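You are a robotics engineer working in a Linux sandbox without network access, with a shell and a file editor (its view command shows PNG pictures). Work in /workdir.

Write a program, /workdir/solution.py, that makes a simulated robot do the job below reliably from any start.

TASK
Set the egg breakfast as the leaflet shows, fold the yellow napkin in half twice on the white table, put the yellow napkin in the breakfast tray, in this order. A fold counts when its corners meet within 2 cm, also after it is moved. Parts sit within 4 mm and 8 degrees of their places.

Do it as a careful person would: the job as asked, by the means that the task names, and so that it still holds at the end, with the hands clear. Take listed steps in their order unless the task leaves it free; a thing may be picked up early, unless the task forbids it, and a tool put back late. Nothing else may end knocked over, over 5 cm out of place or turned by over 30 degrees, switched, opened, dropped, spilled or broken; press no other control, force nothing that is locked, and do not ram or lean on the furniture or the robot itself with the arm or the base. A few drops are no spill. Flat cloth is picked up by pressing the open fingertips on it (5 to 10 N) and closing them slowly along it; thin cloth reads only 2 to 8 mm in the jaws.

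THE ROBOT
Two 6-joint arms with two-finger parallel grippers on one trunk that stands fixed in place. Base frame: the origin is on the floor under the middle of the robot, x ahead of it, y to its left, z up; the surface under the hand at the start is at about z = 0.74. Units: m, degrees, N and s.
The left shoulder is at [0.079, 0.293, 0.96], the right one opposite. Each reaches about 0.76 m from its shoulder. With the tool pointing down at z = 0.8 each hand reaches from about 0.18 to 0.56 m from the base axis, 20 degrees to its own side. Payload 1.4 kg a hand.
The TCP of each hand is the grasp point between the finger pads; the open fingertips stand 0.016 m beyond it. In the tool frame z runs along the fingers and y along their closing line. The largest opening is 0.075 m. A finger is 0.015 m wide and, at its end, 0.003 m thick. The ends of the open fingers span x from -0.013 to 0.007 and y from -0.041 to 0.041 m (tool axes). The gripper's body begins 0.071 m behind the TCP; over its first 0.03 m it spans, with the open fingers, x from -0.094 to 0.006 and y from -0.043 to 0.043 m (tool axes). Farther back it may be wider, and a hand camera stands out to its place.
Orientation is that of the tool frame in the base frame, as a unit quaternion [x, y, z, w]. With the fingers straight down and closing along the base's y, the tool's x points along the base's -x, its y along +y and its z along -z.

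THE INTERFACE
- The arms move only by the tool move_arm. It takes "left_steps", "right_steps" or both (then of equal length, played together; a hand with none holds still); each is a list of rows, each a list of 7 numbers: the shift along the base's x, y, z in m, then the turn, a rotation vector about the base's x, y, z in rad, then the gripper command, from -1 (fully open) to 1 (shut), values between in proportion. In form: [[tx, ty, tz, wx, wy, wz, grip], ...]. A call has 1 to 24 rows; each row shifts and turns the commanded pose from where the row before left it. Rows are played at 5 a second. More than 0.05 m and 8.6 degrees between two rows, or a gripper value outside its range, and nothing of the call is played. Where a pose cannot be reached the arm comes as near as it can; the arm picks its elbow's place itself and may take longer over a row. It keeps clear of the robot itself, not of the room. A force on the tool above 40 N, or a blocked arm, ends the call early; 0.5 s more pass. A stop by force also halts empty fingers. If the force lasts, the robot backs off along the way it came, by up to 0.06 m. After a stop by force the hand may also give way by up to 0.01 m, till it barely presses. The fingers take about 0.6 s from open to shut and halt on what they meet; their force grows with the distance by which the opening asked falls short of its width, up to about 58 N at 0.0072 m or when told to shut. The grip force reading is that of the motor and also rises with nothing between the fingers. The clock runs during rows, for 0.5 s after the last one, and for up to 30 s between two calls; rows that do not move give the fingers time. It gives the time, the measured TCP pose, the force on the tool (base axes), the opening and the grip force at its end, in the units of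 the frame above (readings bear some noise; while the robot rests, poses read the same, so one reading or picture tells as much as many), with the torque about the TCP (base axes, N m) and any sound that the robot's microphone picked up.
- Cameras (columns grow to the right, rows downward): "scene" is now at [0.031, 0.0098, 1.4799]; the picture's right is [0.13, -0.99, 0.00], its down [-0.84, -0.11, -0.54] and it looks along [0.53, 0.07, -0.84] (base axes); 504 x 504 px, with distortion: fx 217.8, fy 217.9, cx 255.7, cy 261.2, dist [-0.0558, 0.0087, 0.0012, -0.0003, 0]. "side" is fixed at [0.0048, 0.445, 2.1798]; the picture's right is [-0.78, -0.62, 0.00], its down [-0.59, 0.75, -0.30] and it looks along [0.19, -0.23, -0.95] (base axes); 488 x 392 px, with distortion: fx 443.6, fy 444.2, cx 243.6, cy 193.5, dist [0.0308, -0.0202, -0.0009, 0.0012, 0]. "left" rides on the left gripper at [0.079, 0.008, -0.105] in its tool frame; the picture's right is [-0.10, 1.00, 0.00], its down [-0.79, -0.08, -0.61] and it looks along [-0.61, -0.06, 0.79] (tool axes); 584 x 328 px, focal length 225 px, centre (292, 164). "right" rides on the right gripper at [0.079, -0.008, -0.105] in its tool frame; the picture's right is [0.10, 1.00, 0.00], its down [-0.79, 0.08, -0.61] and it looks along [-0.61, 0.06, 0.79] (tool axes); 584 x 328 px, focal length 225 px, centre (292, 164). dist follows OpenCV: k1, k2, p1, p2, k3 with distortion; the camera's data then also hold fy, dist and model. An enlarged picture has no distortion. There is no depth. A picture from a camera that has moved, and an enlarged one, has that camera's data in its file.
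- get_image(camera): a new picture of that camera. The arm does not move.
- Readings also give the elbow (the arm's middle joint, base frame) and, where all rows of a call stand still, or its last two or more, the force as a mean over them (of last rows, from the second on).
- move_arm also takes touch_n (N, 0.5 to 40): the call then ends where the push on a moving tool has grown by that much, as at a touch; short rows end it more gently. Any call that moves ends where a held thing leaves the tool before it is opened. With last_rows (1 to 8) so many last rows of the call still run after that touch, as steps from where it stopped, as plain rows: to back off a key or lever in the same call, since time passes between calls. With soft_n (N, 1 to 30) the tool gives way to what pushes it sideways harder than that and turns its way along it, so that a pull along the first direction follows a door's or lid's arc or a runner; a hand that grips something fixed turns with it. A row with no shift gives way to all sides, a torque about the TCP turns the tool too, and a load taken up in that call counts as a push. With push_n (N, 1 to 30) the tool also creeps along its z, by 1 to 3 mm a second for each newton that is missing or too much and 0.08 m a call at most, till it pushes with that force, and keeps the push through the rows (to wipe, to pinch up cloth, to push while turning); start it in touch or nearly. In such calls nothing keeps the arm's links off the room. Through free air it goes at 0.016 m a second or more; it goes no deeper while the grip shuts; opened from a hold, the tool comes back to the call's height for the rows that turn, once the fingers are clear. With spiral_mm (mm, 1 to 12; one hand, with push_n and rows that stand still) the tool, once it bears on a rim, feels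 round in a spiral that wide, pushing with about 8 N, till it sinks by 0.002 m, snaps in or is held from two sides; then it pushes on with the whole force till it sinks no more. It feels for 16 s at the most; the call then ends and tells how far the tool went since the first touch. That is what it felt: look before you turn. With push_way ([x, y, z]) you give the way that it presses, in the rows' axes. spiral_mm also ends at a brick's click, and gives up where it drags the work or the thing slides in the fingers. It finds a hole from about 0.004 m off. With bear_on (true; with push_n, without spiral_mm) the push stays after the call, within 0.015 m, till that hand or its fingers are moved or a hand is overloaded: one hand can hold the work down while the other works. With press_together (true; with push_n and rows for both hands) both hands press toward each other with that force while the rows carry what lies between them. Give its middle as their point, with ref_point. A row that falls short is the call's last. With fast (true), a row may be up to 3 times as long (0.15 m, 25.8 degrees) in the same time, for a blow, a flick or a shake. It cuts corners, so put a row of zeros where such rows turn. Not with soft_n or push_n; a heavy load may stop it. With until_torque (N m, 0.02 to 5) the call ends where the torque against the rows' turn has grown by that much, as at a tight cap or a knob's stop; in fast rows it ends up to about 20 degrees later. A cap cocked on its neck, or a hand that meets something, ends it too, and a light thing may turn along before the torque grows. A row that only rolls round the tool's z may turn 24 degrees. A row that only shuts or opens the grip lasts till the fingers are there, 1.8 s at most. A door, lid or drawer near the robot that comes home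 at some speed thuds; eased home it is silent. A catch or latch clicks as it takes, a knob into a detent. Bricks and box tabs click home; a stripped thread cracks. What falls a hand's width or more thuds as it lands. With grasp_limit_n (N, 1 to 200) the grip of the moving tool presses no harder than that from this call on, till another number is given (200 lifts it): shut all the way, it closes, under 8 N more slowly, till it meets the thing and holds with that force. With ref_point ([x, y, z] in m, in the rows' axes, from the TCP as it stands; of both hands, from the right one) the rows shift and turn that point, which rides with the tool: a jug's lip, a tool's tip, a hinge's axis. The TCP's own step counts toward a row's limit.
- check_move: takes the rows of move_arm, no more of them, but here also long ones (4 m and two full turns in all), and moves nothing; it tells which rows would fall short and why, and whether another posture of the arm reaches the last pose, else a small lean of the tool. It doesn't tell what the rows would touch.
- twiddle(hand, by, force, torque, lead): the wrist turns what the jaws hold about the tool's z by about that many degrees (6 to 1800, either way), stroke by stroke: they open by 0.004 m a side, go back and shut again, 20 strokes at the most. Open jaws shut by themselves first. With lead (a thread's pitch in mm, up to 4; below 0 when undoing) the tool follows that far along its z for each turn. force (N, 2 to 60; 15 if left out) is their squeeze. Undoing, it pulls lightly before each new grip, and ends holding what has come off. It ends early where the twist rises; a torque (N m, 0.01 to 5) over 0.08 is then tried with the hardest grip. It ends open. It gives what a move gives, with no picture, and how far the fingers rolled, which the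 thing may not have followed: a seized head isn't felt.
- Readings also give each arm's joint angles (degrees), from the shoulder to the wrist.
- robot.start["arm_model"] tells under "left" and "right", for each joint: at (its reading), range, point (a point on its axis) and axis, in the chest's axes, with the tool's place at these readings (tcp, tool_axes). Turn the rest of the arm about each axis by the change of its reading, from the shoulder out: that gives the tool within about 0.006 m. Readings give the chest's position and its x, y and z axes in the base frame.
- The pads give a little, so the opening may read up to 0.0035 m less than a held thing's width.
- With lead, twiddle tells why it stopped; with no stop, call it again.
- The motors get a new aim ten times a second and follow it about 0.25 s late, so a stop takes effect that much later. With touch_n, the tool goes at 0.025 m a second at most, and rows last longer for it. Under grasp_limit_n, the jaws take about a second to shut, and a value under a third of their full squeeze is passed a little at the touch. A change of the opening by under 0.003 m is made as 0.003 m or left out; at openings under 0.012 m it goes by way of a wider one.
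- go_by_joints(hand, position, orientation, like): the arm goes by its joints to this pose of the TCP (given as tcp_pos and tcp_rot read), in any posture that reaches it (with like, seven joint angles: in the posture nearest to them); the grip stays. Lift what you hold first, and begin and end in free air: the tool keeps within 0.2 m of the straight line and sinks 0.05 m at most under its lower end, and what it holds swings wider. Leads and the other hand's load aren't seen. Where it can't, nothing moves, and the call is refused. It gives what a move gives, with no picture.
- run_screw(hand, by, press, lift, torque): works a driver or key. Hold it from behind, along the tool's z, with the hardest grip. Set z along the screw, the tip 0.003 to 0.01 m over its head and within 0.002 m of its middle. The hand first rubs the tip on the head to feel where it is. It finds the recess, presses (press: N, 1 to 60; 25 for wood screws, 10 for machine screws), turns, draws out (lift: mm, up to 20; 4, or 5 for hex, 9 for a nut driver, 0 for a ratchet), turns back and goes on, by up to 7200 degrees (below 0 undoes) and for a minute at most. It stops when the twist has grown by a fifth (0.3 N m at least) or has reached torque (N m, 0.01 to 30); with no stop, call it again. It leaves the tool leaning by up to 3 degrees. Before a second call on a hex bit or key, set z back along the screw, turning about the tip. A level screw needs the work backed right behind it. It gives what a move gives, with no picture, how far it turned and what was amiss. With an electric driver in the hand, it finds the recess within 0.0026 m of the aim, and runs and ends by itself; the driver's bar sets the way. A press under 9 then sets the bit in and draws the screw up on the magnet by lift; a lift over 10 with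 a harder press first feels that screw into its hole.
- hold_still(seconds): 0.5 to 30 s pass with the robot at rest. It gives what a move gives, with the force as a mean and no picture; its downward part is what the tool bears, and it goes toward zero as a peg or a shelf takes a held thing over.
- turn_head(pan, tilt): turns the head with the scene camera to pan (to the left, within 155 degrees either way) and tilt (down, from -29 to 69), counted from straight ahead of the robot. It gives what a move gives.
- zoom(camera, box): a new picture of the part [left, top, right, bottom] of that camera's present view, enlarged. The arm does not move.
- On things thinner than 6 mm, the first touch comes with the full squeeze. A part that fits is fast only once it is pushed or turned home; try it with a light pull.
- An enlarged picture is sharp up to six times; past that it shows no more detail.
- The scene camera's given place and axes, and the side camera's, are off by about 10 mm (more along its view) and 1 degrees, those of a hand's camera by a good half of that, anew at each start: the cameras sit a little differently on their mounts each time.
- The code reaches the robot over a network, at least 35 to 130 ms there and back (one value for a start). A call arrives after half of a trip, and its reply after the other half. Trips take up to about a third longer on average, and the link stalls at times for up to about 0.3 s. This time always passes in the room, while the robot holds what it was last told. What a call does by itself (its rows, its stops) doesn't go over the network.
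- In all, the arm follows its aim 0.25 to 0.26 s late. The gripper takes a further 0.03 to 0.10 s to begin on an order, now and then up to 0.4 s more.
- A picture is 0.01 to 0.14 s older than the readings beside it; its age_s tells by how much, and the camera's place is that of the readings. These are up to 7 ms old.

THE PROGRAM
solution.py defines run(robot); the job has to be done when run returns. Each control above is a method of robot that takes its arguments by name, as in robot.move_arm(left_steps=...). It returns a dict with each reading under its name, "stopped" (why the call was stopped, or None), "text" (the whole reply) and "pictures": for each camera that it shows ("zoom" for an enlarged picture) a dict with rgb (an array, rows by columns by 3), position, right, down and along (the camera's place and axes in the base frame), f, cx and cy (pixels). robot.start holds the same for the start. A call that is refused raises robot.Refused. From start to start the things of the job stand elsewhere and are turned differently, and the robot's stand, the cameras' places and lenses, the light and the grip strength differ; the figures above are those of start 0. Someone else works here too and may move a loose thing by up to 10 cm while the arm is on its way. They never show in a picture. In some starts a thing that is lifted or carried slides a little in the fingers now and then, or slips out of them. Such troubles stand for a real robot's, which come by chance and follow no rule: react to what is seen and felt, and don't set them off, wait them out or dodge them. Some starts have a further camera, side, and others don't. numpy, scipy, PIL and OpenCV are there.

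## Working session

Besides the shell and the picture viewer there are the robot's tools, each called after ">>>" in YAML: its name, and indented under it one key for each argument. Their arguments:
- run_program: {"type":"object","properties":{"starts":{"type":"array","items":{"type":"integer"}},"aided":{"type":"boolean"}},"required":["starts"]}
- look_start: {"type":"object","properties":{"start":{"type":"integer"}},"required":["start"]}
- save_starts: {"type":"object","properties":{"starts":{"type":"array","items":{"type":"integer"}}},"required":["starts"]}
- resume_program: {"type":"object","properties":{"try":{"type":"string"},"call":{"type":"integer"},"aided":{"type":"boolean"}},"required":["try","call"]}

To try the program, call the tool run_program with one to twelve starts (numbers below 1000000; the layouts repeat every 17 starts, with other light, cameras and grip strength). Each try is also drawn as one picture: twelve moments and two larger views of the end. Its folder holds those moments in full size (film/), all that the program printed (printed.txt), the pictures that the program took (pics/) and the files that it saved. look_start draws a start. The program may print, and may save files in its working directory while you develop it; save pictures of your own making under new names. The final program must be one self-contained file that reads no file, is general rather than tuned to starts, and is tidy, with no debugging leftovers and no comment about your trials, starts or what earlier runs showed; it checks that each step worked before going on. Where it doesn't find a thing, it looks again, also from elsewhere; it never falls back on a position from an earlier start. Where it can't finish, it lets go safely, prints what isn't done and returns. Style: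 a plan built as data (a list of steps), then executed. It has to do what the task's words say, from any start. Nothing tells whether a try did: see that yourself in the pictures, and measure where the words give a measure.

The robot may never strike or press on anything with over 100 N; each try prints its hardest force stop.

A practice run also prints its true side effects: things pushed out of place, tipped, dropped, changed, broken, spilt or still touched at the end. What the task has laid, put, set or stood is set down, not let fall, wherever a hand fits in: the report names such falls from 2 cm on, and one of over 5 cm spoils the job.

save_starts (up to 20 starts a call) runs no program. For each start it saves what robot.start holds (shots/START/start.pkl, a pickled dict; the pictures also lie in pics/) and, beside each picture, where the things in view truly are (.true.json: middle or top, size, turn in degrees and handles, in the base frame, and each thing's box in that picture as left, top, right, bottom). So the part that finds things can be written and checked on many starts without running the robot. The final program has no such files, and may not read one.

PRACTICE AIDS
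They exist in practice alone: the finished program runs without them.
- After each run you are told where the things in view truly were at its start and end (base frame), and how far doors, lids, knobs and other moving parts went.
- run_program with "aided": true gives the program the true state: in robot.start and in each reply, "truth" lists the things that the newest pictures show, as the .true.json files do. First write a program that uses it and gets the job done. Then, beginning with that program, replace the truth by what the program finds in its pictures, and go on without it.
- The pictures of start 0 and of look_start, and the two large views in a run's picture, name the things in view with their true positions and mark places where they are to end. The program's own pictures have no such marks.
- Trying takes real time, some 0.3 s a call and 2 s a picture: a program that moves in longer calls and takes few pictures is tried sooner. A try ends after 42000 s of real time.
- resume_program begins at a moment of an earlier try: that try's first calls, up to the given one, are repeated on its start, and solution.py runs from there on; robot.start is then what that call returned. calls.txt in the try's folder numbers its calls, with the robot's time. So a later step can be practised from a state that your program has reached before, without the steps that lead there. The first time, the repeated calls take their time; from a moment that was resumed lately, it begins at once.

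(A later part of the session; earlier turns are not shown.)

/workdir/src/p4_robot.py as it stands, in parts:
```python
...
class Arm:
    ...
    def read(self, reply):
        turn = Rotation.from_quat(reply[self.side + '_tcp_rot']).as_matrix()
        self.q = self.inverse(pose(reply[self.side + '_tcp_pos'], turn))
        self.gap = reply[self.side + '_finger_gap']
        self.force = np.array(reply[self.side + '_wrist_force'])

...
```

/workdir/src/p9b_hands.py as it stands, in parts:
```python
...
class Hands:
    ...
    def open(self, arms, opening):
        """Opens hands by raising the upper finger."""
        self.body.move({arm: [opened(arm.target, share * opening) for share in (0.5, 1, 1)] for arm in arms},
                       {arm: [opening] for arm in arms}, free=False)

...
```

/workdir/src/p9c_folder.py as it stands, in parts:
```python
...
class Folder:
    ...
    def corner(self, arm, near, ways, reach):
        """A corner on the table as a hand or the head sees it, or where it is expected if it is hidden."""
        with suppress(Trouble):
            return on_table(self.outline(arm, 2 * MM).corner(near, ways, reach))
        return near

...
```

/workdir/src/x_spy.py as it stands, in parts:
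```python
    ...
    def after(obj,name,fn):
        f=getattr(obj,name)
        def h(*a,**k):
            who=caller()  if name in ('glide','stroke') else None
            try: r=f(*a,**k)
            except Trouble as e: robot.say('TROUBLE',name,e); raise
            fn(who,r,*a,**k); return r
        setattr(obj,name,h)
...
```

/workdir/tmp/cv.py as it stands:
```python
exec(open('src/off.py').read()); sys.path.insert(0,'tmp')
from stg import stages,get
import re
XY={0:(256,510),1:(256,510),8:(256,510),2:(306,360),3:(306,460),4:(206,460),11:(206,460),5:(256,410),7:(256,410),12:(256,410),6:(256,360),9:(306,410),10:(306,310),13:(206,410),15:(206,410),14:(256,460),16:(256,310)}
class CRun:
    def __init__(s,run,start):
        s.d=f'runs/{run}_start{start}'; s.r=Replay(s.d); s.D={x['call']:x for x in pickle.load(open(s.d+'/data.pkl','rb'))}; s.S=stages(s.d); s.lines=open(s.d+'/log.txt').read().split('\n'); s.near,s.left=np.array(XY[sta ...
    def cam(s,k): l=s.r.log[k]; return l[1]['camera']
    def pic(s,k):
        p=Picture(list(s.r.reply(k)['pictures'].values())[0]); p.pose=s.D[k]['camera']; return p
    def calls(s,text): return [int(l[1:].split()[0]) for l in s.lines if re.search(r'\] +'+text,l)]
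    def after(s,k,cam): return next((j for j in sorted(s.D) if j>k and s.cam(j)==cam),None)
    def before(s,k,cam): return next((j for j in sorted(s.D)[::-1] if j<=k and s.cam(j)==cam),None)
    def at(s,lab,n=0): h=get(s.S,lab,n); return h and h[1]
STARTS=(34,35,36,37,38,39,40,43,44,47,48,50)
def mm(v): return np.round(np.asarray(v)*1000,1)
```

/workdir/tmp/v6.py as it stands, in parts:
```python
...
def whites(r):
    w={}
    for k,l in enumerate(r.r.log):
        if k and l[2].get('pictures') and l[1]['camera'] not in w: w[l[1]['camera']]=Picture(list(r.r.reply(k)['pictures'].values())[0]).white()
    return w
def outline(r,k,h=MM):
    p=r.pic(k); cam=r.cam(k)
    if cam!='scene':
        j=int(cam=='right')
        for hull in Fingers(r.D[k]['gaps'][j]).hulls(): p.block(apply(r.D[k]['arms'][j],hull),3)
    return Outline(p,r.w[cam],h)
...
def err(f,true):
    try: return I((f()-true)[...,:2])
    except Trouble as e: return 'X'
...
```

View /workdir/tmp/m.png

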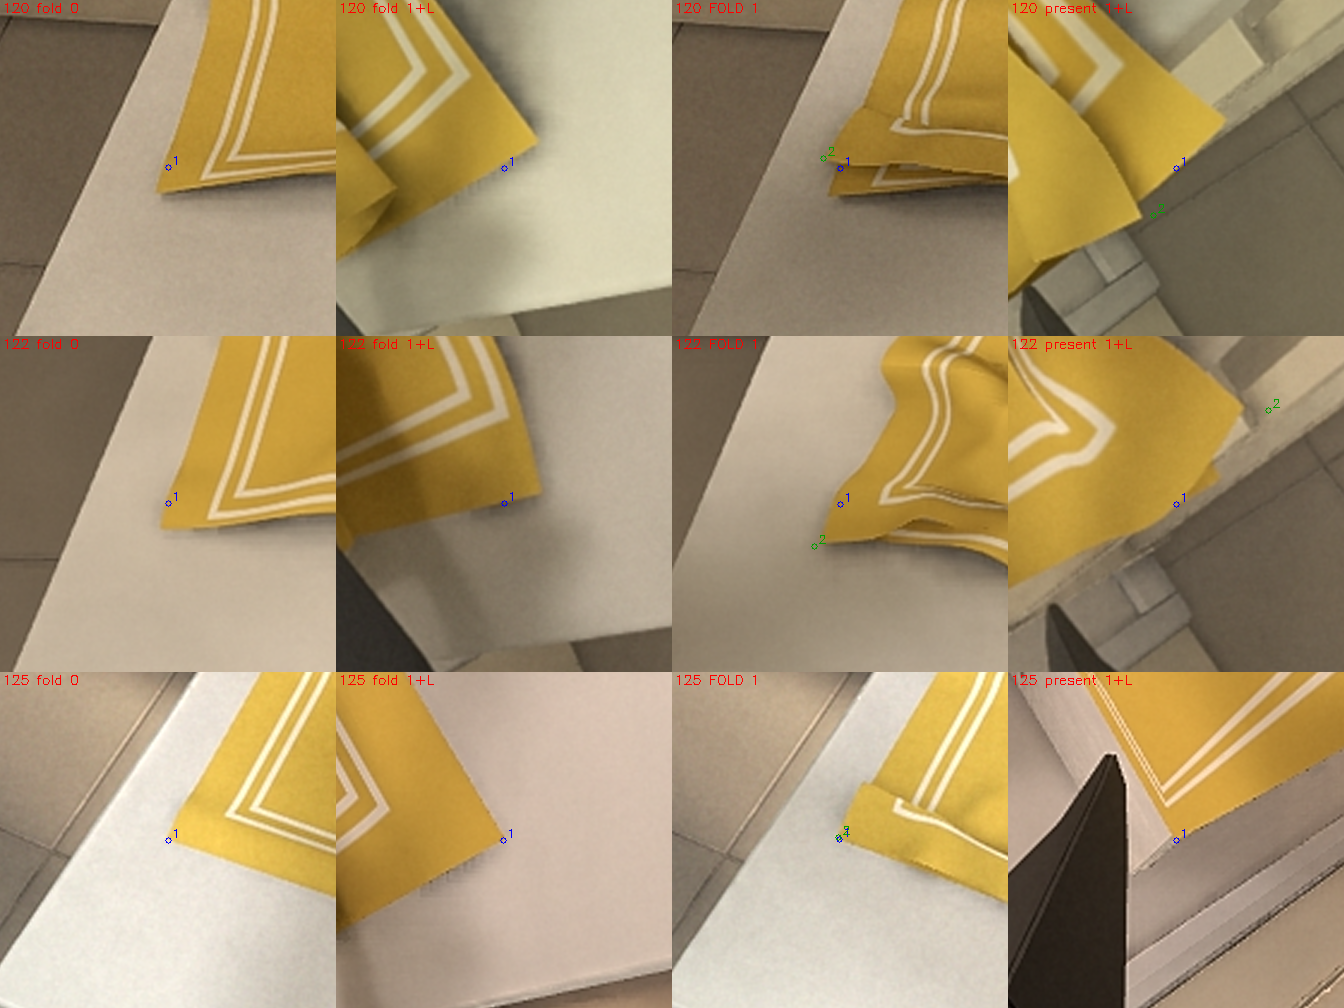

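```bash
cd /workdir && cat > tmp/v7.py <<'EOF'
import sys; sys.argv.append('x')
exec(open('tmp/v6.py').read())
for s in STARTS:
    r=CRun('023',s); r.w=whites(r); K=lambda k:r.D[k]['K']; out=[]
    k=r.at('laid half')
    for j,i,ways in ((k,1,(-X,Y)),(k,0,(-X,-Y))): out+=[err(lambda:outline(r,j).corner(K(j)[i]+.005*X,ways,.05),K(j)[i])]
    k=r.at('came back'); out+=['back']
    for j,i,ways in ((r.after(k,'left'),1,(-X,Y)),(r.after(k,'right'),0,(-X,-Y))): out+=[err(lambda:outline(r,j).corner(K(j)[i]+.005*X,ways,.03),K(j)[i])]
    print(s,*out)
EOF
python3 tmp/v7.py; grep -n "def hfold" -A32 src/x_f3.py src/x_f2.py | cut -c1-220 | head -60; grep -h -E "hang|touch|laid half" runs/023_start3[4-9]/log.txt | cut -c1-170
```

```text
34 [0, -1] [0, 2] back [-2, 0] [-1, 1]
35 [0, -1] X back [-2, 1] [-11, 1]
36 [0, -1] [0, 0] back [-5, 0] [0, 4]
37 [1, -1] [0, 0] back [-2, -2] [-4, 10]
38 [4, -2] [0, -2] back [-5, 1] [-1, 5]
39 [4, -2] [2, 1] back [2, -3] [3, 8]
40 [-3, -3] [-2, 0] back [-14, 1] [-1, 2]
43 [-3, -3] [1, -2] back [-7, -1] [-5, 1]
44 [0, -1] [-1, 1] back [-7, -1] [-8, 2]
47 [-4, -4] [-2, 0] back [-10, -7] [-5, 3]
48 [-2, -3] [1, -1] back [-16, -5] [0, 3]
50 [-1, 0] [-1, 0] back [-8, -3] [-9, 5]
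src/x_f3.py:10:def hfold5(c,now,O,width,length,tension,apex,way,nu,tight):
src/x_f3.py-11-    L,R=arms=c.body.arms; robot=c.body.robot; tail=(L.tail+R.tail)/2; half={a:width/2-a.inset+tension/2 for a in arms}; hang=length-tail; h=length/2; f=level(way*DEG); n=np.cross(Z,f); W=rot(way*DEG*Z)
src/x_f3.py-12-    P0={a:apply(a.target,END) for a in arms}; L0=L.target; O=np.r_[O[:2],TABLE]; u0=unit(P0[L]-P0[R]); span=half[L]+half[R]; soft={L:(15,20,25),R:(45,6,20)}
src/x_f3.py-13-    robot.say('holds',[(mm(a.inset),mm(a.tail)) for a in arms],'span',mm(span),mm(norm(P0[L]-P0[R])),'nu',round(np.arcsin(u0@R.target[:3,2])/DEG))
src/x_f3.py-14-    def key(s,z,flip,flipR,by={}):
src/x_f3.py-15-        return {a:(O+s*f+z*Z+a.sign*half[a]*n+(a.tail-tail)*(rot(flip*DEG*n)@f)+by.get(a,0),W@(rot(.45*flip*DEG*Y)@flat(-48,27) if a is L else rot(flipR*DEG*Y)@flat(nu,0)),soft[a]) for a in arms}
src/x_f3.py-16-    back=.045 if c.left>.44 else .065; top=key(-back,hang+.02,80,25); M0=(P0[L]+P0[R])/2; M1=(top[L][0]+top[R][0])/2; turn=np.cross(u0,n); turn=unit(turn)*np.arccos(u0@n)
src/x_f3.py-17-    def mix(m,k):
src/x_f3.py-18-        u=rot(m*turn)@u0; M=M0+[m*k,m,k]*(M1-M0); d=(norm(P0[L]-P0[R])*(1-m)+span*m-.006)/2
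src/x_f3.py-19-        return {L:(M+d*u,blend(L0,pose(rotation=top[L][1]),m)[:3,:3],soft[L]),R:(M-d*u,edge_frame(u)@rot((90-65*m)*DEG*Y)@flat(nu,0),soft[R])}
src/x_f3.py-20-    glide2(c,[mix(.12,.16),mix(.35,.42),mix(.6,.68),mix(.82,.88),top],.11,'hung',rest=3); c.shots('hung'); eyes(c,arms,0)
src/x_f3.py-21-    if min(a.gap for a in arms)<.3*MM: raise Trouble('lost')
src/x_f3.py-22-    glide2(c,[key(.01-back,hang-.005,80,25),key(.085-back,hang-.04,90,25),key(.125,hang-.075,90,20)],.08,'drawn'); c.shots('drawn')
src/x_f3.py-23-    glide2(c,[key(.165,.22,90,18),key(h+.015,apex,90,15)],.08,'laid half'); c.shots('laid half'); eyes(c,arms,0)
src/x_f3.py-24-    def aim():
src/x_f3.py-25-        K=now(); lower={L:K[1],R:K[0]}; by={a:np.clip(flatv(lower[a]-O-a.sign*width/2*n),-.06,.06)*(not FAKE) for a in arms}; mean=(by[L]+by[R])/2
src/x_f3.py-26-        return {a:by[a]+((mean-by[a])@n)*n for a in arms}
src/x_f3.py-27-    d=lambda old,new:tail+(old+tight*(new-old))*MM
src/x_f3.py-28-    by=aim(); glide2(c,[key(d(135,115),apex-.01,80,15,by),key(d(78,52),.115,55,20,by),key(d(38,21),.07,30,28,by)],.07,'came back',rest=1); c.shots('came back'); eyes(c,arms,0)
src/x_f3.py-29-    K=now(); robot.say('by',[mm(v[:2]) for v in by.values()],[mm(v[:2]) for v in aim().values()],'tails',[mm(laid_flat(a,K[j])-flatv(apply(a.pose,END)))[:2] for a,j in ((L,2),(R,3))]); by=aim()
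src/x_f3.py-30-    glide2(c,[key(d(17,6),.04,10,36,by),key(tail-.003,.021,0,40,by),key(tail-.007,.012,0,40,by)],.05,'placed',rest=1); c.shots('placed'); eyes(c,arms,0)
src/x_f3.py-31-    release(c,R,up=.014); c.shots('R gone'); release(c,L); c.shots('L gone'); c.park(L,R)
src/x_f3.py-32-def fold_over3(c,a,now,flip,apex,K,G,tight):
src/x_f3.py-33-    robot=c.body.robot; A,B=K[[1,2]].mean(0),K[[0,3]].mean(0); e=unit(flatv(A-B)); f=np.cross(e,Z); G=flatv(G)+TABLE*Z
src/x_f3.py-34-    alongside,bite=(G-A)@f,np.hypot((A-G)@e,(A-G)[2]); target=lambda:flatv(now()[[0,3]].mean(0)+(alongside-.003)*f+bite*e)+TABLE*Z; E=target(); S=norm(G-B); ua=.5+(apex-(S-.168))/norm(E-G)
src/x_f3.py-35-    robot.say('fold over: along',mm(alongside),'bite',mm(bite),'yaw',round(heading(f)/DEG),'S',mm(S),'ua',round(ua,2))
src/x_f3.py-36-    key=lambda u,z,s,by=0:{a:(G+u*(E-G)+z*Z+by,rot((36+s*(flip-36))*DEG*f)@flat(-45,0),(15,20,25))}; u=lambda old,new:1-(old+tight*(new-old))*MM/norm(E-G)
src/x_f3.py-37-    glide2(c,[key(.03,.04,.1),key(.22,.115,.3),key(ua,apex,.55)],.09,'top'); c.shots('top')
src/x_f3.py-38-    glide2(c,[key(u(105,85),.16,.68),key(u(72,45),.125,.8),key(u(36,15),.075,.95)],.08,'over',rest=1); c.shots('over'); eyes(c,[a],0)
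src/x_f3.py-39-    by=target()-E; glide2(c,[key(u(14,2),.042,1,by)],.06,'nearly',rest=1); c.shots('nearly'); eyes(c,[a],0); by2=target()-E; robot.say('by',mm(by[:2]),mm(by2[:2])); by=by2
src/x_f3.py-40-    glide2(c,[key(1.01,.026,1,by),key(1.015,.016,1,by)],.04,'placed',rest=1); c.shots('placed'); eyes(c,[a],0)
src/x_f3.py-41-    T=a.target; c.body.move({a:[T]*3},{a:[.014]},free=False); P=apply(T,END); out=unit(-e-.35*f)
src/x_f3.py-42-    glide(c,[{a:(P+b,T[:3,:3])} for b in (.005*Z+.01*out,.007*Z+.036*out,.045*out+.06*Z)],.05,'let go',give=(15,15,15),opening=.014)
--
src/x_f2.py:43:def hfold4(c,now,O,width,length,tension,apex,way,nu):
src/x_f2.py-44-    L,R=arms=c.body.arms; robot=c.body.robot; tail=(L.tail+R.tail)/2; half={a:width/2-a.inset+tension/2 for a in arms}; hang=length-tail; h=length/2; f=level(way*DEG); n=np.cross(Z,f); W=rot(way*DEG*Z)
src/x_f2.py-45-    P0={a:apply(a.target,END) for a in arms}; L0=L.target; O=np.r_[O[:2],TABLE]; u0=unit(P0[L]-P0[R]); span=half[L]+half[R]; soft={L:(15,20,25),R:(45,6,20)}
src/x_f2.py-46-    robot.say('holds',[(mm(a.inset),mm(a.tail)) for a in arms],'span',mm(span),mm(norm(P0[L]-P0[R])),'nu',round(np.arcsin(u0@R.target[:3,2])/DEG))
src/x_f2.py-47-    def key(s,z,flip,flipR,by={}):
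src/x_f2.py-48-        return {a:(O+s*f+z*Z+a.sign*half[a]*n+(a.tail-tail)*(rot(flip*DEG*n)@f)+by.get(a,0),W@(rot(.45*flip*DEG*Y)@flat(-48,27) if a is L else rot(flipR*DEG*Y)@flat(nu,0)),soft[a]) for a in arms}
src/x_f2.py-49-    top=key(.0,hang+.02,80,25); M0=(P0[L]+P0[R])/2; M1=(top[L][0]+top[R][0])/2; turn=np.cross(u0,n); turn=unit(turn)*np.arccos(u0@n)
src/x_f2.py-50-    def mix(m,k):
src/x_f2.py-51-        u=rot(m*turn)@u0; M=M0+[m,m,k]*(M1-M0); d=(norm(P0[L]-P0[R])*(1-m)+span*m-.006)/2
src/x_f2.py-52-        return {L:(M+d*u,blend(L0,pose(rotation=top[L][1]),m)[:3,:3],soft[L]),R:(M-d*u,edge_frame(u)@rot((90-65*m)*DEG*Y)@flat(nu,0),soft[R])}
src/x_f2.py-53-    glide2(c,[mix(.12,.16),mix(.35,.42),mix(.6,.68),mix(.82,.88),top],.11,'hung',rest=3); c.shots('hung'); eyes(c,arms,0)
src/x_f2.py-54-    if min(a.gap for a in arms)<.3*MM: raise Trouble('lost')
src/x_f2.py-55-    glide2(c,[key(.0,hang,80,25),key(.055,hang-.037,90,25),key(.125,hang-.1,90,20),key(h+.022,apex,90,15)],.08,'laid half'); c.shots('laid half'); eyes(c,arms,0)
src/x_f2.py-56-    def aim():
src/x_f2.py-57-        K=now(); lower={L:K[1],R:K[0]}; by={a:np.clip(flatv(lower[a]-O-a.sign*width/2*n),-.06,.06)*(not FAKE) for a in arms}; mean=(by[L]+by[R])/2
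src/x_f2.py-58-        return {a:by[a]+((mean-by[a])@n)*n for a in arms}
src/x_f2.py-59-    by=aim(); glide2(c,[key(tail+.135,apex-.008,80,15,by),key(tail+.078,.115,55,20,by),key(tail+.038,.07,30,28,by)],.07,'came back',rest=1); c.shots('came back'); eyes(c,arms,0)
src/x_f2.py-60-    K=now(); robot.say('by',[mm(v[:2]) for v in by.values()],[mm(v[:2]) for v in aim().values()],'tails',[mm(laid_flat(a,K[j])-flatv(apply(a.pose,END)))[:2] for a,j in ((L,2),(R,3))]); by=aim()
src/x_f2.py-61-    glide2(c,[key(tail+.017,.04,10,36,by),key(tail+.004,.02,0,40,by),key(tail,.009,0,40,by)],.05,'placed',rest=1); c.shots('placed'); eyes(c,arms,0)
src/x_f2.py-62-    release(c,R); c.shots('R gone'); release(c,L); c.shots('L gone'); c.park(R)
src/x_f2.py-63-def fold_over2(c,a,now,flip,apex,K,G):
src/x_f2.py-64-    """K, G: the corners before the grip and the grip point then"""
src/x_f2.py-65-    robot=c.body.robot; A,B=K[[1,2]].mean(0),K[[0,3]].mean(0); e=unit(flatv(A-B)); f=np.cross(e,Z); G=flatv(G)+TABLE*Z
src/x_f2.py-66-    alongside,bite=(G-A)@f,np.hypot((A-G)@e,(A-G)[2]); target=lambda:flatv(now()[[0,3]].mean(0)+alongside*f+bite*e)+TABLE*Z; E=target(); S=norm(G-B); ua=.5+(apex-(S-.168))/norm(E-G)
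src/x_f2.py-67-    robot.say('fold over: along',mm(alongside),'bite',mm(bite),'yaw',round(heading(f)/DEG),'S',mm(S),'ua',round(ua,2))
src/x_f2.py-68-    key=lambda u,z,s,by=0:{a:(G+u*(E-G)+z*Z+by,rot((36+s*(flip-36))*DEG*f)@flat(-45,0),(15,20,25))}
[36 t=71 r=303] touched [0. 0. 1.] depth 1 held 14.0 miss -1.7 sd 2.8 [1.9 0.2 9.2] [l h0 p90 x[0, 0, 0] m43 g169 c89 a195 J0][l h0 p90 x[0, 0, 0] m42 g169 c89 a212 J0]
[50 t=100 r=438] touched [0. 0. 1.] depth 1 held 14.4 miss 0.1 sd 0.7 [0.8 1.  7.7] [l h12 p79 x[0, 0, 0] m54 g199 c88 a480 J0][l h12 p79 x[-2, -11, 3] m27 g279 c88 a480 
[58 t=116 r=534] touched [0. 0. 1.] depth 1 held 18.7 miss 1.5 sd 1.5 [-1.6 -3.1  7.2] [l h-49 p33 x[0, 0, 0] m29 g58 c13 a480 J0][l h-49 p33 x[0, 0, 0] m30 g95 c53 a480 
[67 t=132 r=630] touched [0. 0. 1.] depth 1 held 22.9 miss -0.8 sd 0.8 [-1.  -3.2  6.7] [l h-48 p32 x[0, 0, 0] m29 g91 c50 a480 J0][l h-48 p32 x[0, 0, 0] m29 g93 c50 a480
[78 t=153 r=731] touched [0. 0. 1.] depth 1 held 36.7 miss -9.2 sd 3.3 [-2.3 -5.3  8.2] [r h40 p46 x[0, 0, 0] m50 g68 c20 a168 J0]
[82 t=161 r=780] touched [0. 1. 0.] depth 1 held 19.3 miss -6.6 sd 4.4 [-0.7  7.4 -3.1] [l h-43 p28 x[-1, -3, 0] m28 g90 c75 a170 J0]
[106 t=195 r=1189] laid half m7 g185 [('z197.0 F-1.1 g1.5', [0, -1, 4], '[l h-42 p49 x[10, -18, 0] m10 g316 c217 a155 J1]'), ('z184.3 F2.5 g1.5', [-2, 1, -2], '[r h9 p15 
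[107 t=195 r=1191]     laid half [[413, 140, 4], [383, 482, 0], [534, 487, 207], [565, 146, 176]]  0.947
[130 t=232 r=1477] touched [0. 0. 1.] depth 1 held 21.4 miss 2.2 sd 0.6 [-2.1 -3.6  6.6] [l h-48 p32 x[0, 0, 0] m28 g127 c15 a480 J0][l h-48 p32 x[0, 0, 0] m28 g148 c50 a
[164 t=286 r=1910] touched [0. 0. 1.] depth 1 held 12.5 miss 1.9 sd 1.3 [-4.9  0.4  6.6] [l h0 p90 x[0, 0, 0] m29 g212 c95 a480 J0]
[175 t=313 r=2091] touched [0. 0. 1.] depth 1 held 17.3 miss 1.6 sd 1.3 [0.8 1.8 6.6] [l h-48 p40 x[0, 0, 0] m36 g82 c29 a480 J0][l h-48 p40 x[0, 0, 0] m36 g103 c54 a480 
[25 t=57 r=191] touched [0. 0. 1.] depth 1 held 15.5 miss -0.8 sd 2.7 [-2.5  0.7  8.7] [l h5 p79 x[0, 0, 0] m55 g203 c89 a480 J0][l h5 p79 x[0, -11, 0] m29 g278 c89 a480 
[32 t=71 r=282] touched [0. 0. 1.] depth 1 held 20.7 miss 1.3 sd 1.5 [-2.3 -3.8  7.4] [l h-48 p32 x[0, 0, 0] m29 g92 c35 a480 J0][l h-48 p32 x[0, 0, 0] m30 g103 c47 a480 
[43 t=92 r=386] touched [0. 0. 1.] depth 1 held 28.8 miss -2.0 sd 3.8 [0.2 1.9 5.7] [r h40 p46 x[0, 0, 0] m53 g59 c21 a160 J0]
[48 t=101 r=432] touched [0. 1. 0.] depth 1 held 18.0 miss -5.0 sd 4.3 [-1.3  2.2 -1.7] [l h-45 p28 x[-1, -2, 0] m28 g102 c61 a163 J0]
[71 t=137 r=847] laid half m7 g163 [('z183.5 F-1.4 g1.5', [0, 1, 1], '[l h-43 p52 x[7, -18, -2] m7 g314 c212 a145 J1]'), ('z176.3 F1.6 g1.5', [-3, 1, -1], '[r h8 p12 x[3,
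[72 t=137 r=849]     laid half [[440, 131, 0], [400, 480, 0], [536, 486, 190], [566, 145, 167]]  0.93
[96 t=173 r=1135] touched [0. 0. 1.] depth 1 held 22.5 miss 1.8 sd 0.6 [-0.8 -1.3  6.5] [l h-48 p32 x[0, 0, 0] m29 g146 c13 a480 J0][l h-48 p32 x[0, 0, 0] m29 g164 c49 a4
[133 t=238 r=1679] touched [0. 0. 1.] depth 1 held 13.1 miss 1.6 sd 1.5 [ 6.7 -1.4  7.3] [l h0 p90 x[0, 0, 0] m29 g220 c95 a480 J0]
[145 t=264 r=1911] touched [0. 0. 1.] depth 1 held 16.6 miss 2.4 sd 1.4 [-1.6 -2.7  7.6] [l h-48 p40 x[0, 0, 0] m37 g88 c29 a480 J0][l h-48 p40 x[0, 0, 0] m37 g111 c57 a4
[38 t=74 r=318] touched [0. 0. 1.] depth 1 held 16.1 miss 0.8 sd 2.4 [-7.2  2.9  7. ] [l h77 p88 x[0, 0, 0] m23 g249 c87 a159 J0][l h77 p88 x[0, 0, 0] m25 g249 c87 a203 J
[51 t=102 r=470] touched [0. 0. 1.] depth 1 held 20.6 miss -0.3 sd 0.6 [ 2.7 -2.5  7.3] [l h-1 p78 x[0, 0, 0] m33 g283 c83 a466 J0][l h-1 p78 x[-1, -2, 0] m26 g297 c83 a4
[57 t=116 r=544] touched [0. 0. 1.] depth 1 held 14.3 miss 4.1 sd 2.6 [-0.7 -1.5  5.8] [l h-48 p32 x[0, 0, 0] m33 g76 c20 a480 J0][l h-48 p32 x[0, 0, 0] m31 g76 c51 a480 
[66 t=134 r=631] touched [0. 0. 1.] depth 1 held 25.8 miss -6.0 sd 2.7 [-1.  -2.6  8.6] [r h40 p46 x[0, 0, 0] m47 g62 c51 a254 J0]
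[71 t=144 r=681] touched [0. 1. 0.] depth 1 held 16.1 miss -4.9 sd 4.0 [-0.7  4.8 -3.1] [l h-47 p27 x[0, 0, 0] m24 g34 c82 a255 J0]
[96 t=181 r=1117] laid half m7 g180 [('z198.2 F-2.0 g1.5', [-1, -5, 5], '[l h-67 p48 x[3, -6, 0] m7 g314 c210 a203 J0]'), ('z185.0 F1.2 g1.5', [-1, 0, -1], '[r h-2 p15 x[
[97 t=181 r=1119]     laid half [[411, -24, 0], [398, 329, 0], [551, 333, 207], [546, -19, 176]]  0.947
[121 t=218 r=1411] touched [0. 0. 1.] depth 1 held 19.5 miss 2.2 sd 0.6 [-2.7 -1.7  8. ] [l h-50 p32 x[0, 0, 0] m35 g138 c12 a480 J0][l h-50 p32 x[0, 0, 0] m32 g138 c51 a
[156 t=275 r=1905] touched [0. 0. 1.] depth 1 held 15.8 miss -0.3 sd 1.8 [-1.8  0.9  6.1] [l h0 p90 x[0, 0, 0] m43 g213 c95 a480 J0]
[168 t=304 r=2090] touched [0. 0. 1.] depth 1 held 14.0 miss 2.8 sd 1.8 [-1.1 -0.4  6.6] [l h-48 p40 x[0, 0, 0] m25 g67 c29 a480 J0][l h-48 p40 x[0, 0, 0] m38 g67 c56 a48
[24 t=56 r=191] touched [0. 0. 1.] depth 1 held 22.2 miss -4.6 sd 2.3 [3.8 0.  8.5] [l h-0 p78 x[0, 0, 0] m43 g250 c87 a480 J0][l h-0 p78 x[0, -7, -1] m26 g282 c87 a480 J
[31 t=70 r=278] touched [0. 0. 1.] depth 1 held 17.7 miss 2.4 sd 2.0 [-0.6  0.7  6.8] [l h-48 p32 x[0, 0, 0] m28 g57 c23 a480 J0][l h-48 p32 x[0, 0, 0] m28 g66 c55 a480 J
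[42 t=91 r=389] touched [0. 0. 1.] depth 1 held 34.6 miss -10.4 sd 3.1 [-1.4  0.4  9.1] [r h40 p46 x[0, 0, 0] m61 g64 c49 a188 J0]
[47 t=100 r=433] touched [0. 1. 0.] depth 1 held 14.9 miss -2.9 sd 4.3 [-1.3  7.4 -2.5] [l h-47 p27 x[0, 0, 0] m26 g56 c85 a194 J0]
[72 t=136 r=845] laid half m7 g184 [('z187.6 F-0.4 g1.5', [0, -4, 3], '[l h-53 p49 x[6, -12, 0] m7 g314 c209 a160 J1]'), ('z178.6 F1.4 g1.5', [-3, 1, 3], '[r h2 p15 x[0, 
[73 t=136 r=848]     laid half [[415, 79, 0], [385, 434, 0], [535, 441, 194], [560, 93, 177]]  0.934
[97 t=174 r=1133] touched [0. 0. 1.] depth 1 held 20.7 miss 1.9 sd 0.6 [-2.8 -4.3  7.5] [l h-48 p32 x[0, 0, 0] m29 g125 c14 a480 J0][l h-48 p32 x[0, 0, 0] m28 g130 c49 a4
[130 t=227 r=1590] touched [0. 0. 1.] depth 1 held 12.8 miss 1.3 sd 1.5 [-0.1  0.1  6.7] [l h0 p90 x[0, 0, 0] m38 g197 c95 a480 J0]
[140 t=253 r=1806] touched [0. 0. 1.] depth 1 held 14.9 miss 2.7 sd 1.4 [-2.2 -0.8  6.8] [l h-48 p40 x[0, 0, 0] m36 g69 c29 a480 J0][l h-48 p40 x[0, 0, 0] m36 g72 c56 a48
[34 t=69 r=267] touched [0. 0. 1.] depth 1 held 15.6 miss -4.8 sd 2.6 [-0.3 -0.4 11.3] [l h0 p90 x[0, 0, 0] m47 g138 c89 a206 J0][l h0 p90 x[0, 0, 0] m46 g138 c89 a221 J0
[45 t=94 r=400] touched [0. 0. 1.] depth 1 held 13.2 miss -0.4 sd 0.6 [-1.7  0.2  8.7] [l h2 p79 x[0, 0, 0] m57 g167 c89 a480 J0][l h2 p79 x[0, -11, 0] m28 g269 c89 a480 
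[53 t=110 r=486] touched [0. 0. 1.] depth 1 held 15.3 miss 4.5 sd 1.4 [-2.6 -3.   6.3] [l h-48 p32 x[0, 0, 0] m27 g53 c16 a480 J0][l h-48 p32 x[0, 0, 0] m28 g62 c47 a480 
[62 t=130 r=586] touched [0. 0. 1.] depth 1 held 32.1 miss -9.1 sd 3.8 [-0.9 -2.   8.4] [r h39 p47 x[1, 1, 1] m61 g48 c8 a174 J0]
[66 t=137 r=624] touched [0. 1. 0.] depth 1 held 13.5 miss -1.0 sd 4.4 [-0.4  7.1 -3.1] [l h-47 p27 x[0, 0, 0] m25 g55 c53 a181 J0]
[89 t=172 r=1020] laid half m7 g184 [('z188.1 F0.5 g1.5', [-2, -4, 3], '[l h-52 p50 x[6, -12, 0] m7 g315 c204 a154 J1]'), ('z179.0 F0.7 g1.5', [1, 3, 4], '[r h2 p15 x[0, 
[90 t=172 r=1023]     laid half [[419, 93, 0], [393, 442, 0], [541, 438, 187], [563, 95, 165]]  0.927
[114 t=208 r=1297] touched [0. 0. 1.] depth 1 held 22.1 miss 1.1 sd 0.8 [-3.1 -2.1  7.2] [l h-48 p32 x[0, 0, 0] m28 g132 c20 a480 J0][l h-48 p32 x[0, 0, 0] m27 g137 c49 a
[148 t=262 r=1791] touched [0. 0. 1.] depth 1 held 15.0 miss -0.7 sd 1.5 [-4.4 -0.6  6.5] [l h0 p90 x[0, 0, 0] m36 g195 c95 a480 J0]
[24 t=56 r=194] touched [0. 0. 1.] depth 1 held 16.0 miss -0.4 sd 2.0 [-0.9 -0.6  8.2] [l h-10 p77 x[0, 0, 0] m52 g201 c89 a480 J0][l h-10 p77 x[0, -13, 1] m27 g278 c77 a
[32 t=74 r=293] touched [0. 0. 1.] depth 1 held 14.6 miss 4.6 sd 2.0 [-2.  -0.8  7.8] [l h-48 p32 x[0, 0, 0] m28 g65 c32 a480 J0][l h-48 p32 x[0, 0, 0] m28 g65 c47 a480 J
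[43 t=96 r=403] touched [0. 0. 1.] depth 1 held 29.2 miss -7.7 sd 3.0 [-2.8 -2.9  8.4] [r h40 p46 x[0, 0, 0] m59 g63 c20 a218 J0]
[47 t=104 r=449] touched [0. 1. 0.] depth 1 held 18.3 miss -6.5 sd 4.2 [-1.4  5.8 -2. ] [l h-47 p27 x[0, 0, 0] m24 g30 c65 a223 J0]
[70 t=141 r=872] laid half m8 g187 [('z195.5 F0.2 g1.8', [0, -4, 1], '[l h-59 p50 x[5, -10, 0] m9 g314 c214 a167 J0]'), ('z182.9 F0.7 g1.5', [-2, 4, -2], '[r h-5 p15 x[0,
[71 t=141 r=876]     laid half [[400, 31, 0], [390, 386, 0], [549, 378, 198], [546, 32, 189]]  0.938
[94 t=178 r=1173] touched [0. 0. 1.] depth 1 held 19.4 miss 2.0 sd 0.6 [-1.9 -1.6  6.9] [l h-48 p32 x[0, 0, 0] m30 g126 c14 a480 J0][l h-48 p32 x[0, 0, 0] m29 g126 c49 a4
[129 t=235 r=1691] touched [0. 0. 1.] depth 1 held 14.6 miss -0.8 sd 1.8 [ 0.2 -0.6  8. ] [l h0 p90 x[0, 0, 0] m45 g193 c95 a480 J0]
[141 t=263 r=1911] touched [0. 0. 1.] depth 1 held 12.3 miss 3.8 sd 1.7 [-3.1 -2.7  5.4] [l h-48 p40 x[0, 0, 0] m33 g56 c29 a480 J0][l h-48 p40 x[0, 0, 0] m36 g56 c59 a48
[150 t=280 r=2011] touched [0. 0. 1.] depth 1 held 17.4 miss 0.2 sd 0.8 [-0.9 -1.7  6.9] [l h-48 p40 x[0, 0, 0] m36 g61 c63 a480 J0][l h-48 p40 x[0, 0, 0] m36 g61 c59 a48
```

```bash
cd /workdir && grep -h -E "\] +hung \[\[|\] +drawn \[\[" runs/023_start*/log.txt | cut -c1-120; python3 tmp/lab.py 028 0.75 4 "both,hang 0+L,hang 0+R,fold 0" 120 122 125 133
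```

```text
[101 t=188 r=1100]     hung [[384, 155, 35], [290, 483, 40], [286, 468, 380], [323, 134, 355]]  1.12
[105 t=192 r=1153]     drawn [[400, 144, 1], [383, 486, 0], [464, 481, 289], [494, 143, 259]]  1.029
[66 t=128 r=746]     hung [[375, 146, 48], [320, 491, 41], [286, 465, 378], [326, 133, 352]]  1.118
[70 t=134 r=811]     drawn [[441, 133, 0], [395, 483, 0], [466, 482, 284], [495, 142, 265]]  1.024
[91 t=172 r=1006]     hung [[338, -3, 33], [309, 344, 38], [281, 325, 383], [286, -14, 358]]  1.123
[95 t=178 r=1081]     drawn [[410, -25, 0], [398, 331, 0], [482, 333, 289], [477, -17, 263]]  1.029
[67 t=127 r=739]     hung [[370, 106, 32], [315, 455, 45], [288, 417, 386], [319, 85, 361]]  1.126
[71 t=133 r=805]     drawn [[415, 80, 0], [377, 436, 0], [464, 436, 288], [490, 89, 267]]  1.028
[84 t=163 r=916]     hung [[362, 112, 32], [309, 458, 45], [290, 418, 383], [314, 84, 345]]  1.123
[88 t=169 r=981]     drawn [[418, 92, 0], [393, 443, 0], [473, 436, 281], [492, 93, 262]]  1.021
[65 t=132 r=766]     hung [[343, 66, 36], [282, 400, 44], [281, 377, 382], [286, 41, 369]]  1.122
[69 t=137 r=831]     drawn [[405, 32, 0], [389, 387, 0], [479, 379, 281], [478, 37, 272]]  1.021
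[70 t=144 r=845]     hung [[319, 10, 37], [321, 336, 49], [280, 317, 388], [295, -21, 357]]  1.128
[74 t=150 r=917]     drawn [[420, -16, 0], [423, 336, 0], [486, 325, 291], [487, -21, 262]]  1.031
[55 t=110 r=668]     hung [[351, 62, 35], [335, 390, 49], [282, 369, 385], [283, 30, 359]]  1.125
[59 t=115 r=742]     drawn [[402, 39, 3], [417, 388, 0], [480, 381, 288], [477, 31, 264]]  1.028
[54 t=117 r=731]     hung [[327, -55, 30], [319, 291, 38], [285, 278, 386], [283, -67, 350]]  1.126
[58 t=123 r=802]     drawn [[400, -68, 0], [398, 286, 0], [483, 285, 289], [472, -63, 251]]  1.029
[59 t=120 r=714]     hung [[335, 65, 34], [305, 386, 45], [277, 375, 380], [287, 31, 355]]  1.12
[63 t=126 r=779]     drawn [[407, 28, 0], [416, 384, 0], [475, 383, 286], [477, 30, 264]]  1.026
[67 t=133 r=826]     hung [[373, 117, 14], [314, 455, 55], [288, 408, 377], [315, 84, 355]]  1.118
[71 t=139 r=893]     drawn [[397, 102, 0], [415, 457, 0], [467, 423, 292], [490, 91, 266]]  1.032
[65 t=129 r=772]     hung [[332, -51, 30], [318, 289, 42], [286, 280, 389], [279, -65, 356]]  1.129
[69 t=134 r=840]     drawn [[403, -74, 0], [400, 276, 0], [484, 284, 291], [470, -64, 263]]  1.031
```

View /workdir/tmp/m.png

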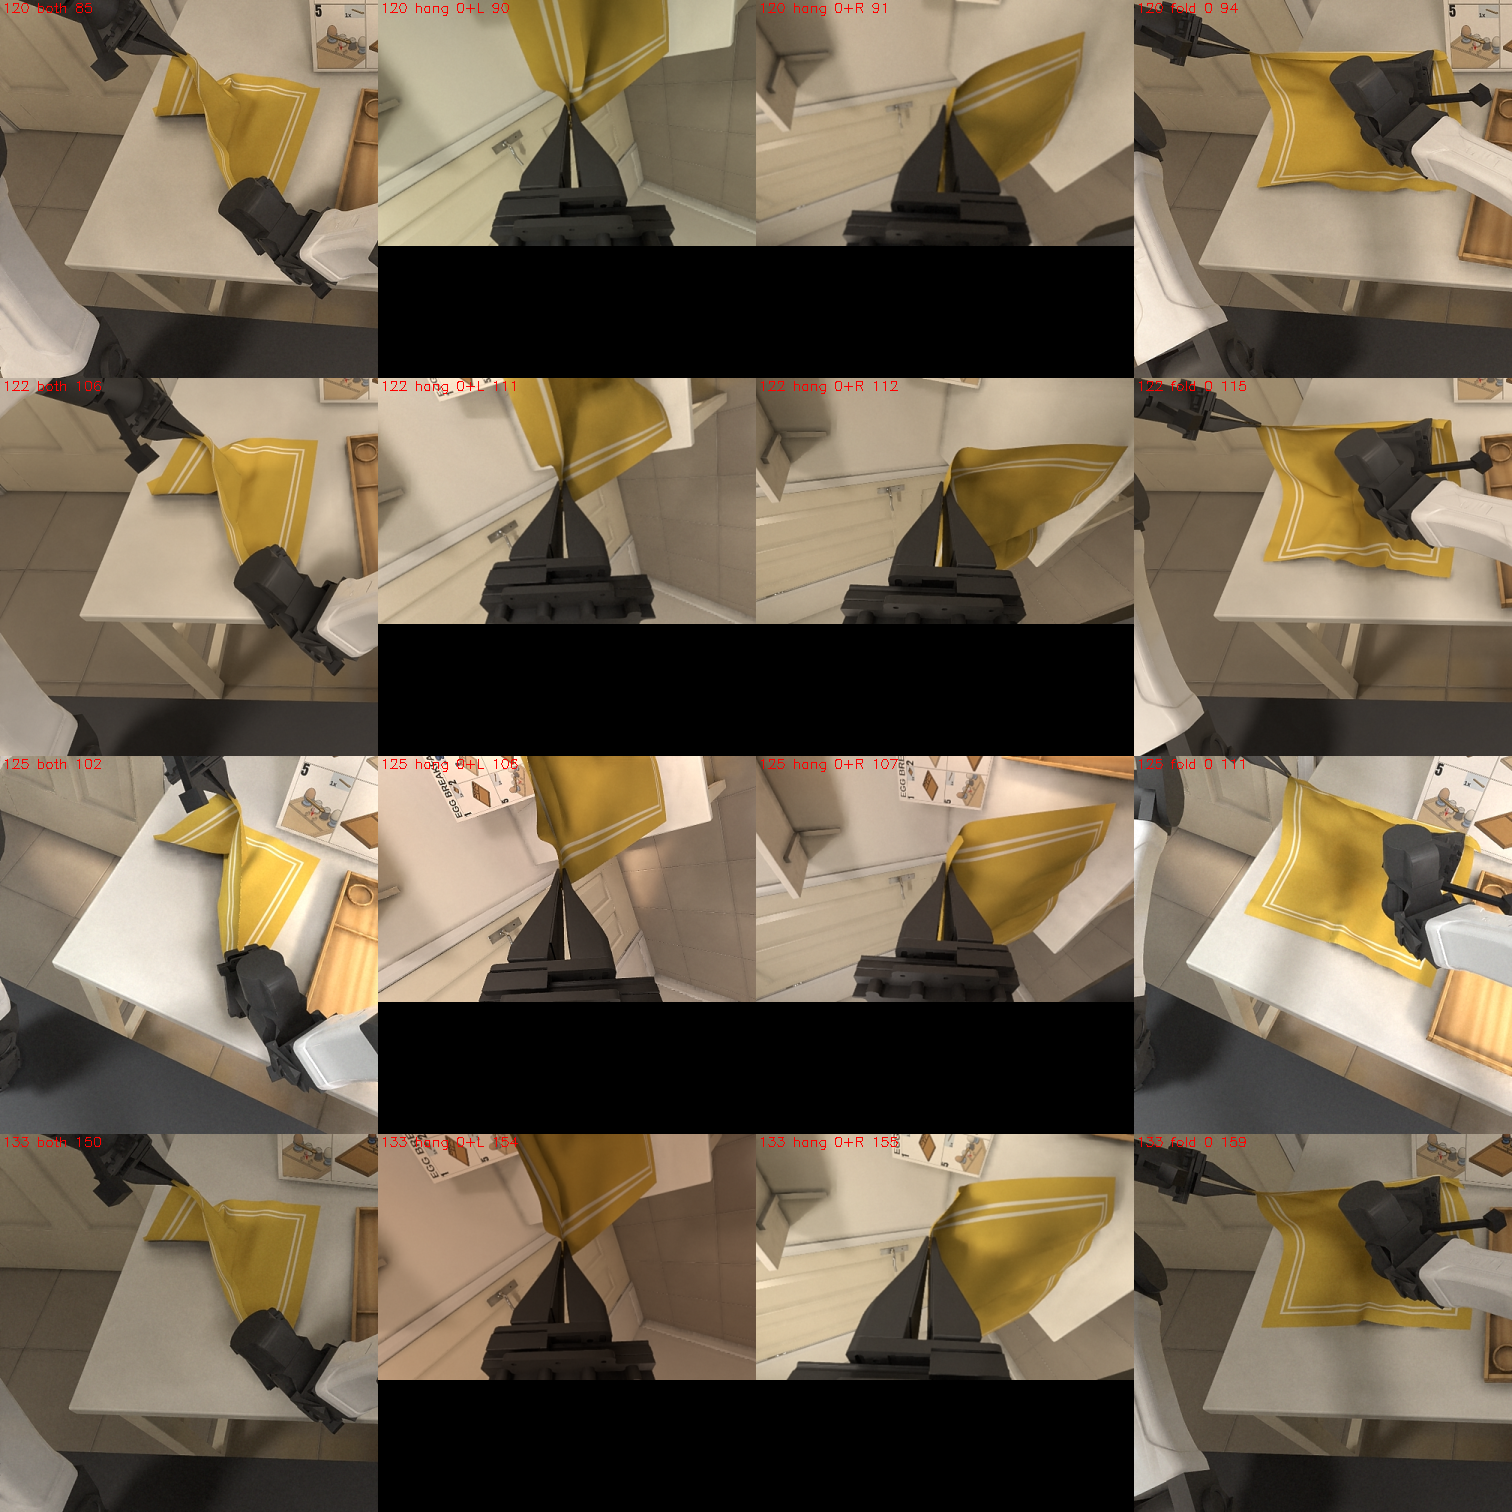

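```bash
cd /workdir && python3 tmp/ov.py 028 55 2.4 5 "120,122,125,133:gripped,raise hem 0,both,hang 0+L,fold 0:1" && echo ok; grep -n "def sail" -A12 src/x_f*.py | cut -c1-230 | head -30;  grep -h -E "\] +(sail|gripped|taken) \[\[" runs/023_start*/log.txt | cut -c1-120 | head -30
```

```text
ok
[86 t=166 r=828]     gripped [[690, 199, 0], [673, 549, -22], [319, 535, 23], [331, 184, 0]]  0.763
[90 t=173 r=919]     sail [[690, 201, 0], [566, 519, 4], [486, 325, 276], [331, 186, 2]]  1.016
[143 t=252 r=1629]     gripped [[413, 198, 0], [391, 538, 8], [366, 529, 15], [411, 197, 3]] 03:[2, 1, -3] 12:[25, 9, -7
[187 t=337 r=2296]     gripped [[387, 534, 10], [402, 481, 16], [374, 549, 22], [384, 536, 12]] 03:[3, -2, -2] 12:[28, -
[52 t=106 r=477]     gripped [[673, 165, 0], [697, 519, 0], [341, 534, 19], [320, 179, 0]]  0.759
[55 t=112 r=545]     sail [[672, 171, 0], [585, 497, 5], [480, 322, 280], [319, 180, 3]]  1.02
[108 t=192 r=1279]     gripped [[438, 189, 0], [398, 534, 24], [394, 523, 22], [427, 189, 3]] 03:[11, 0, -3] 12:[4, 11, 
[157 t=283 r=2055]     gripped [[383, 528, 15], [399, 546, 17], [386, 537, 18], [382, 534, 18]] 03:[1, -6, -3] 12:[13, 9
[75 t=149 r=734]     gripped [[684, 12, 0], [704, 369, 0], [348, 386, 21], [325, 32, 0]]  0.761
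[79 t=156 r=824]     sail [[682, 27, 0], [543, 330, 5], [465, 153, 295], [322, 27, 3]]  1.035
[133 t=234 r=1538]     gripped [[406, 34, 0], [405, 387, 2], [381, 384, 5], [398, 31, 4]] 03:[8, 3, -4] 12:[24, 3, -3] 0
[180 t=327 r=2289]     gripped [[363, 379, 13], [372, 385, 13], [363, 396, 19], [357, 390, 18]] 03:[6, -11, -5] 12:[9, -
[51 t=105 r=479]     gripped [[686, 133, 0], [684, 491, -3], [328, 486, 20], [328, 132, 0]]  0.76
[55 t=111 r=565]     sail [[685, 145, 0], [532, 441, 11], [467, 252, 296], [327, 128, 3]]  1.036
[108 t=190 r=1249]     gripped [[413, 130, 0], [392, 486, 2], [372, 478, 1], [407, 133, 11]] 03:[6, -3, -11] 12:[20, 8, 
[152 t=276 r=2030]     gripped [[360, 482, 8], [360, 486, 11], [367, 498, 11], [359, 486, 10]] 03:[1, -4, -2] 12:[-7, -1
[70 t=142 r=675]     gripped [[662, 135, 0], [671, 490, -3], [327, 486, 19], [308, 138, 0]]  0.759
[73 t=148 r=749]     sail [[662, 137, 0], [575, 465, 9], [470, 277, 275], [308, 141, 4]]  1.015
[126 t=226 r=1439]     gripped [[420, 137, 0], [392, 486, 9], [378, 473, 24], [415, 136, 0]] 03:[5, 1, 0] 12:[14, 13, -1
[51 t=109 r=506]     gripped [[669, 82, 0], [686, 441, -5], [339, 441, 15], [309, 104, 0]]  0.755
[54 t=116 r=587]     sail [[669, 93, 0], [537, 401, 4], [449, 227, 287], [309, 102, 2]]  1.027
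[106 t=195 r=1310]     gripped [[398, 82, 0], [394, 438, 9], [380, 432, 10], [382, 93, 11]] 03:[16, -11, -11] 12:[14, 6,
[161 t=301 r=2182]     gripped [[351, 432, 13], [372, 408, 13], [358, 443, 16], [358, 441, 15]] 03:[-7, -9, -2] 12:[14, 
[56 t=121 r=580]     gripped [[684, 25, 0], [700, 376, 0], [344, 387, 21], [324, 39, 0]]  0.761
[59 t=128 r=655]     sail [[684, 29, 0], [579, 355, 3], [476, 179, 278], [325, 38, 1]]  1.018
[112 t=211 r=1419]     gripped [[417, 38, 0], [418, 392, 12], [408, 383, 6], [409, 44, 6]] 03:[8, -6, -6] 12:[10, 9, 6] 
[41 t=87 r=407]     gripped [[677, 43, 0], [723, 398, 0], [372, 438, 22], [320, 88, 0]]  0.762
[44 t=93 r=483]     sail [[673, 63, 0], [551, 374, 16], [460, 207, 303], [314, 90, 4]]  1.043
[97 t=174 r=1232]     gripped [[405, 94, 4], [411, 441, 4], [404, 438, 12], [392, 92, 6]] 03:[13, 2, -2] 12:[7, 3, -8] 0
[41 t=90 r=428]     gripped [[682, -42, 0], [706, 315, 0], [349, 336, 21], [323, -19, 0]]  0.761
```

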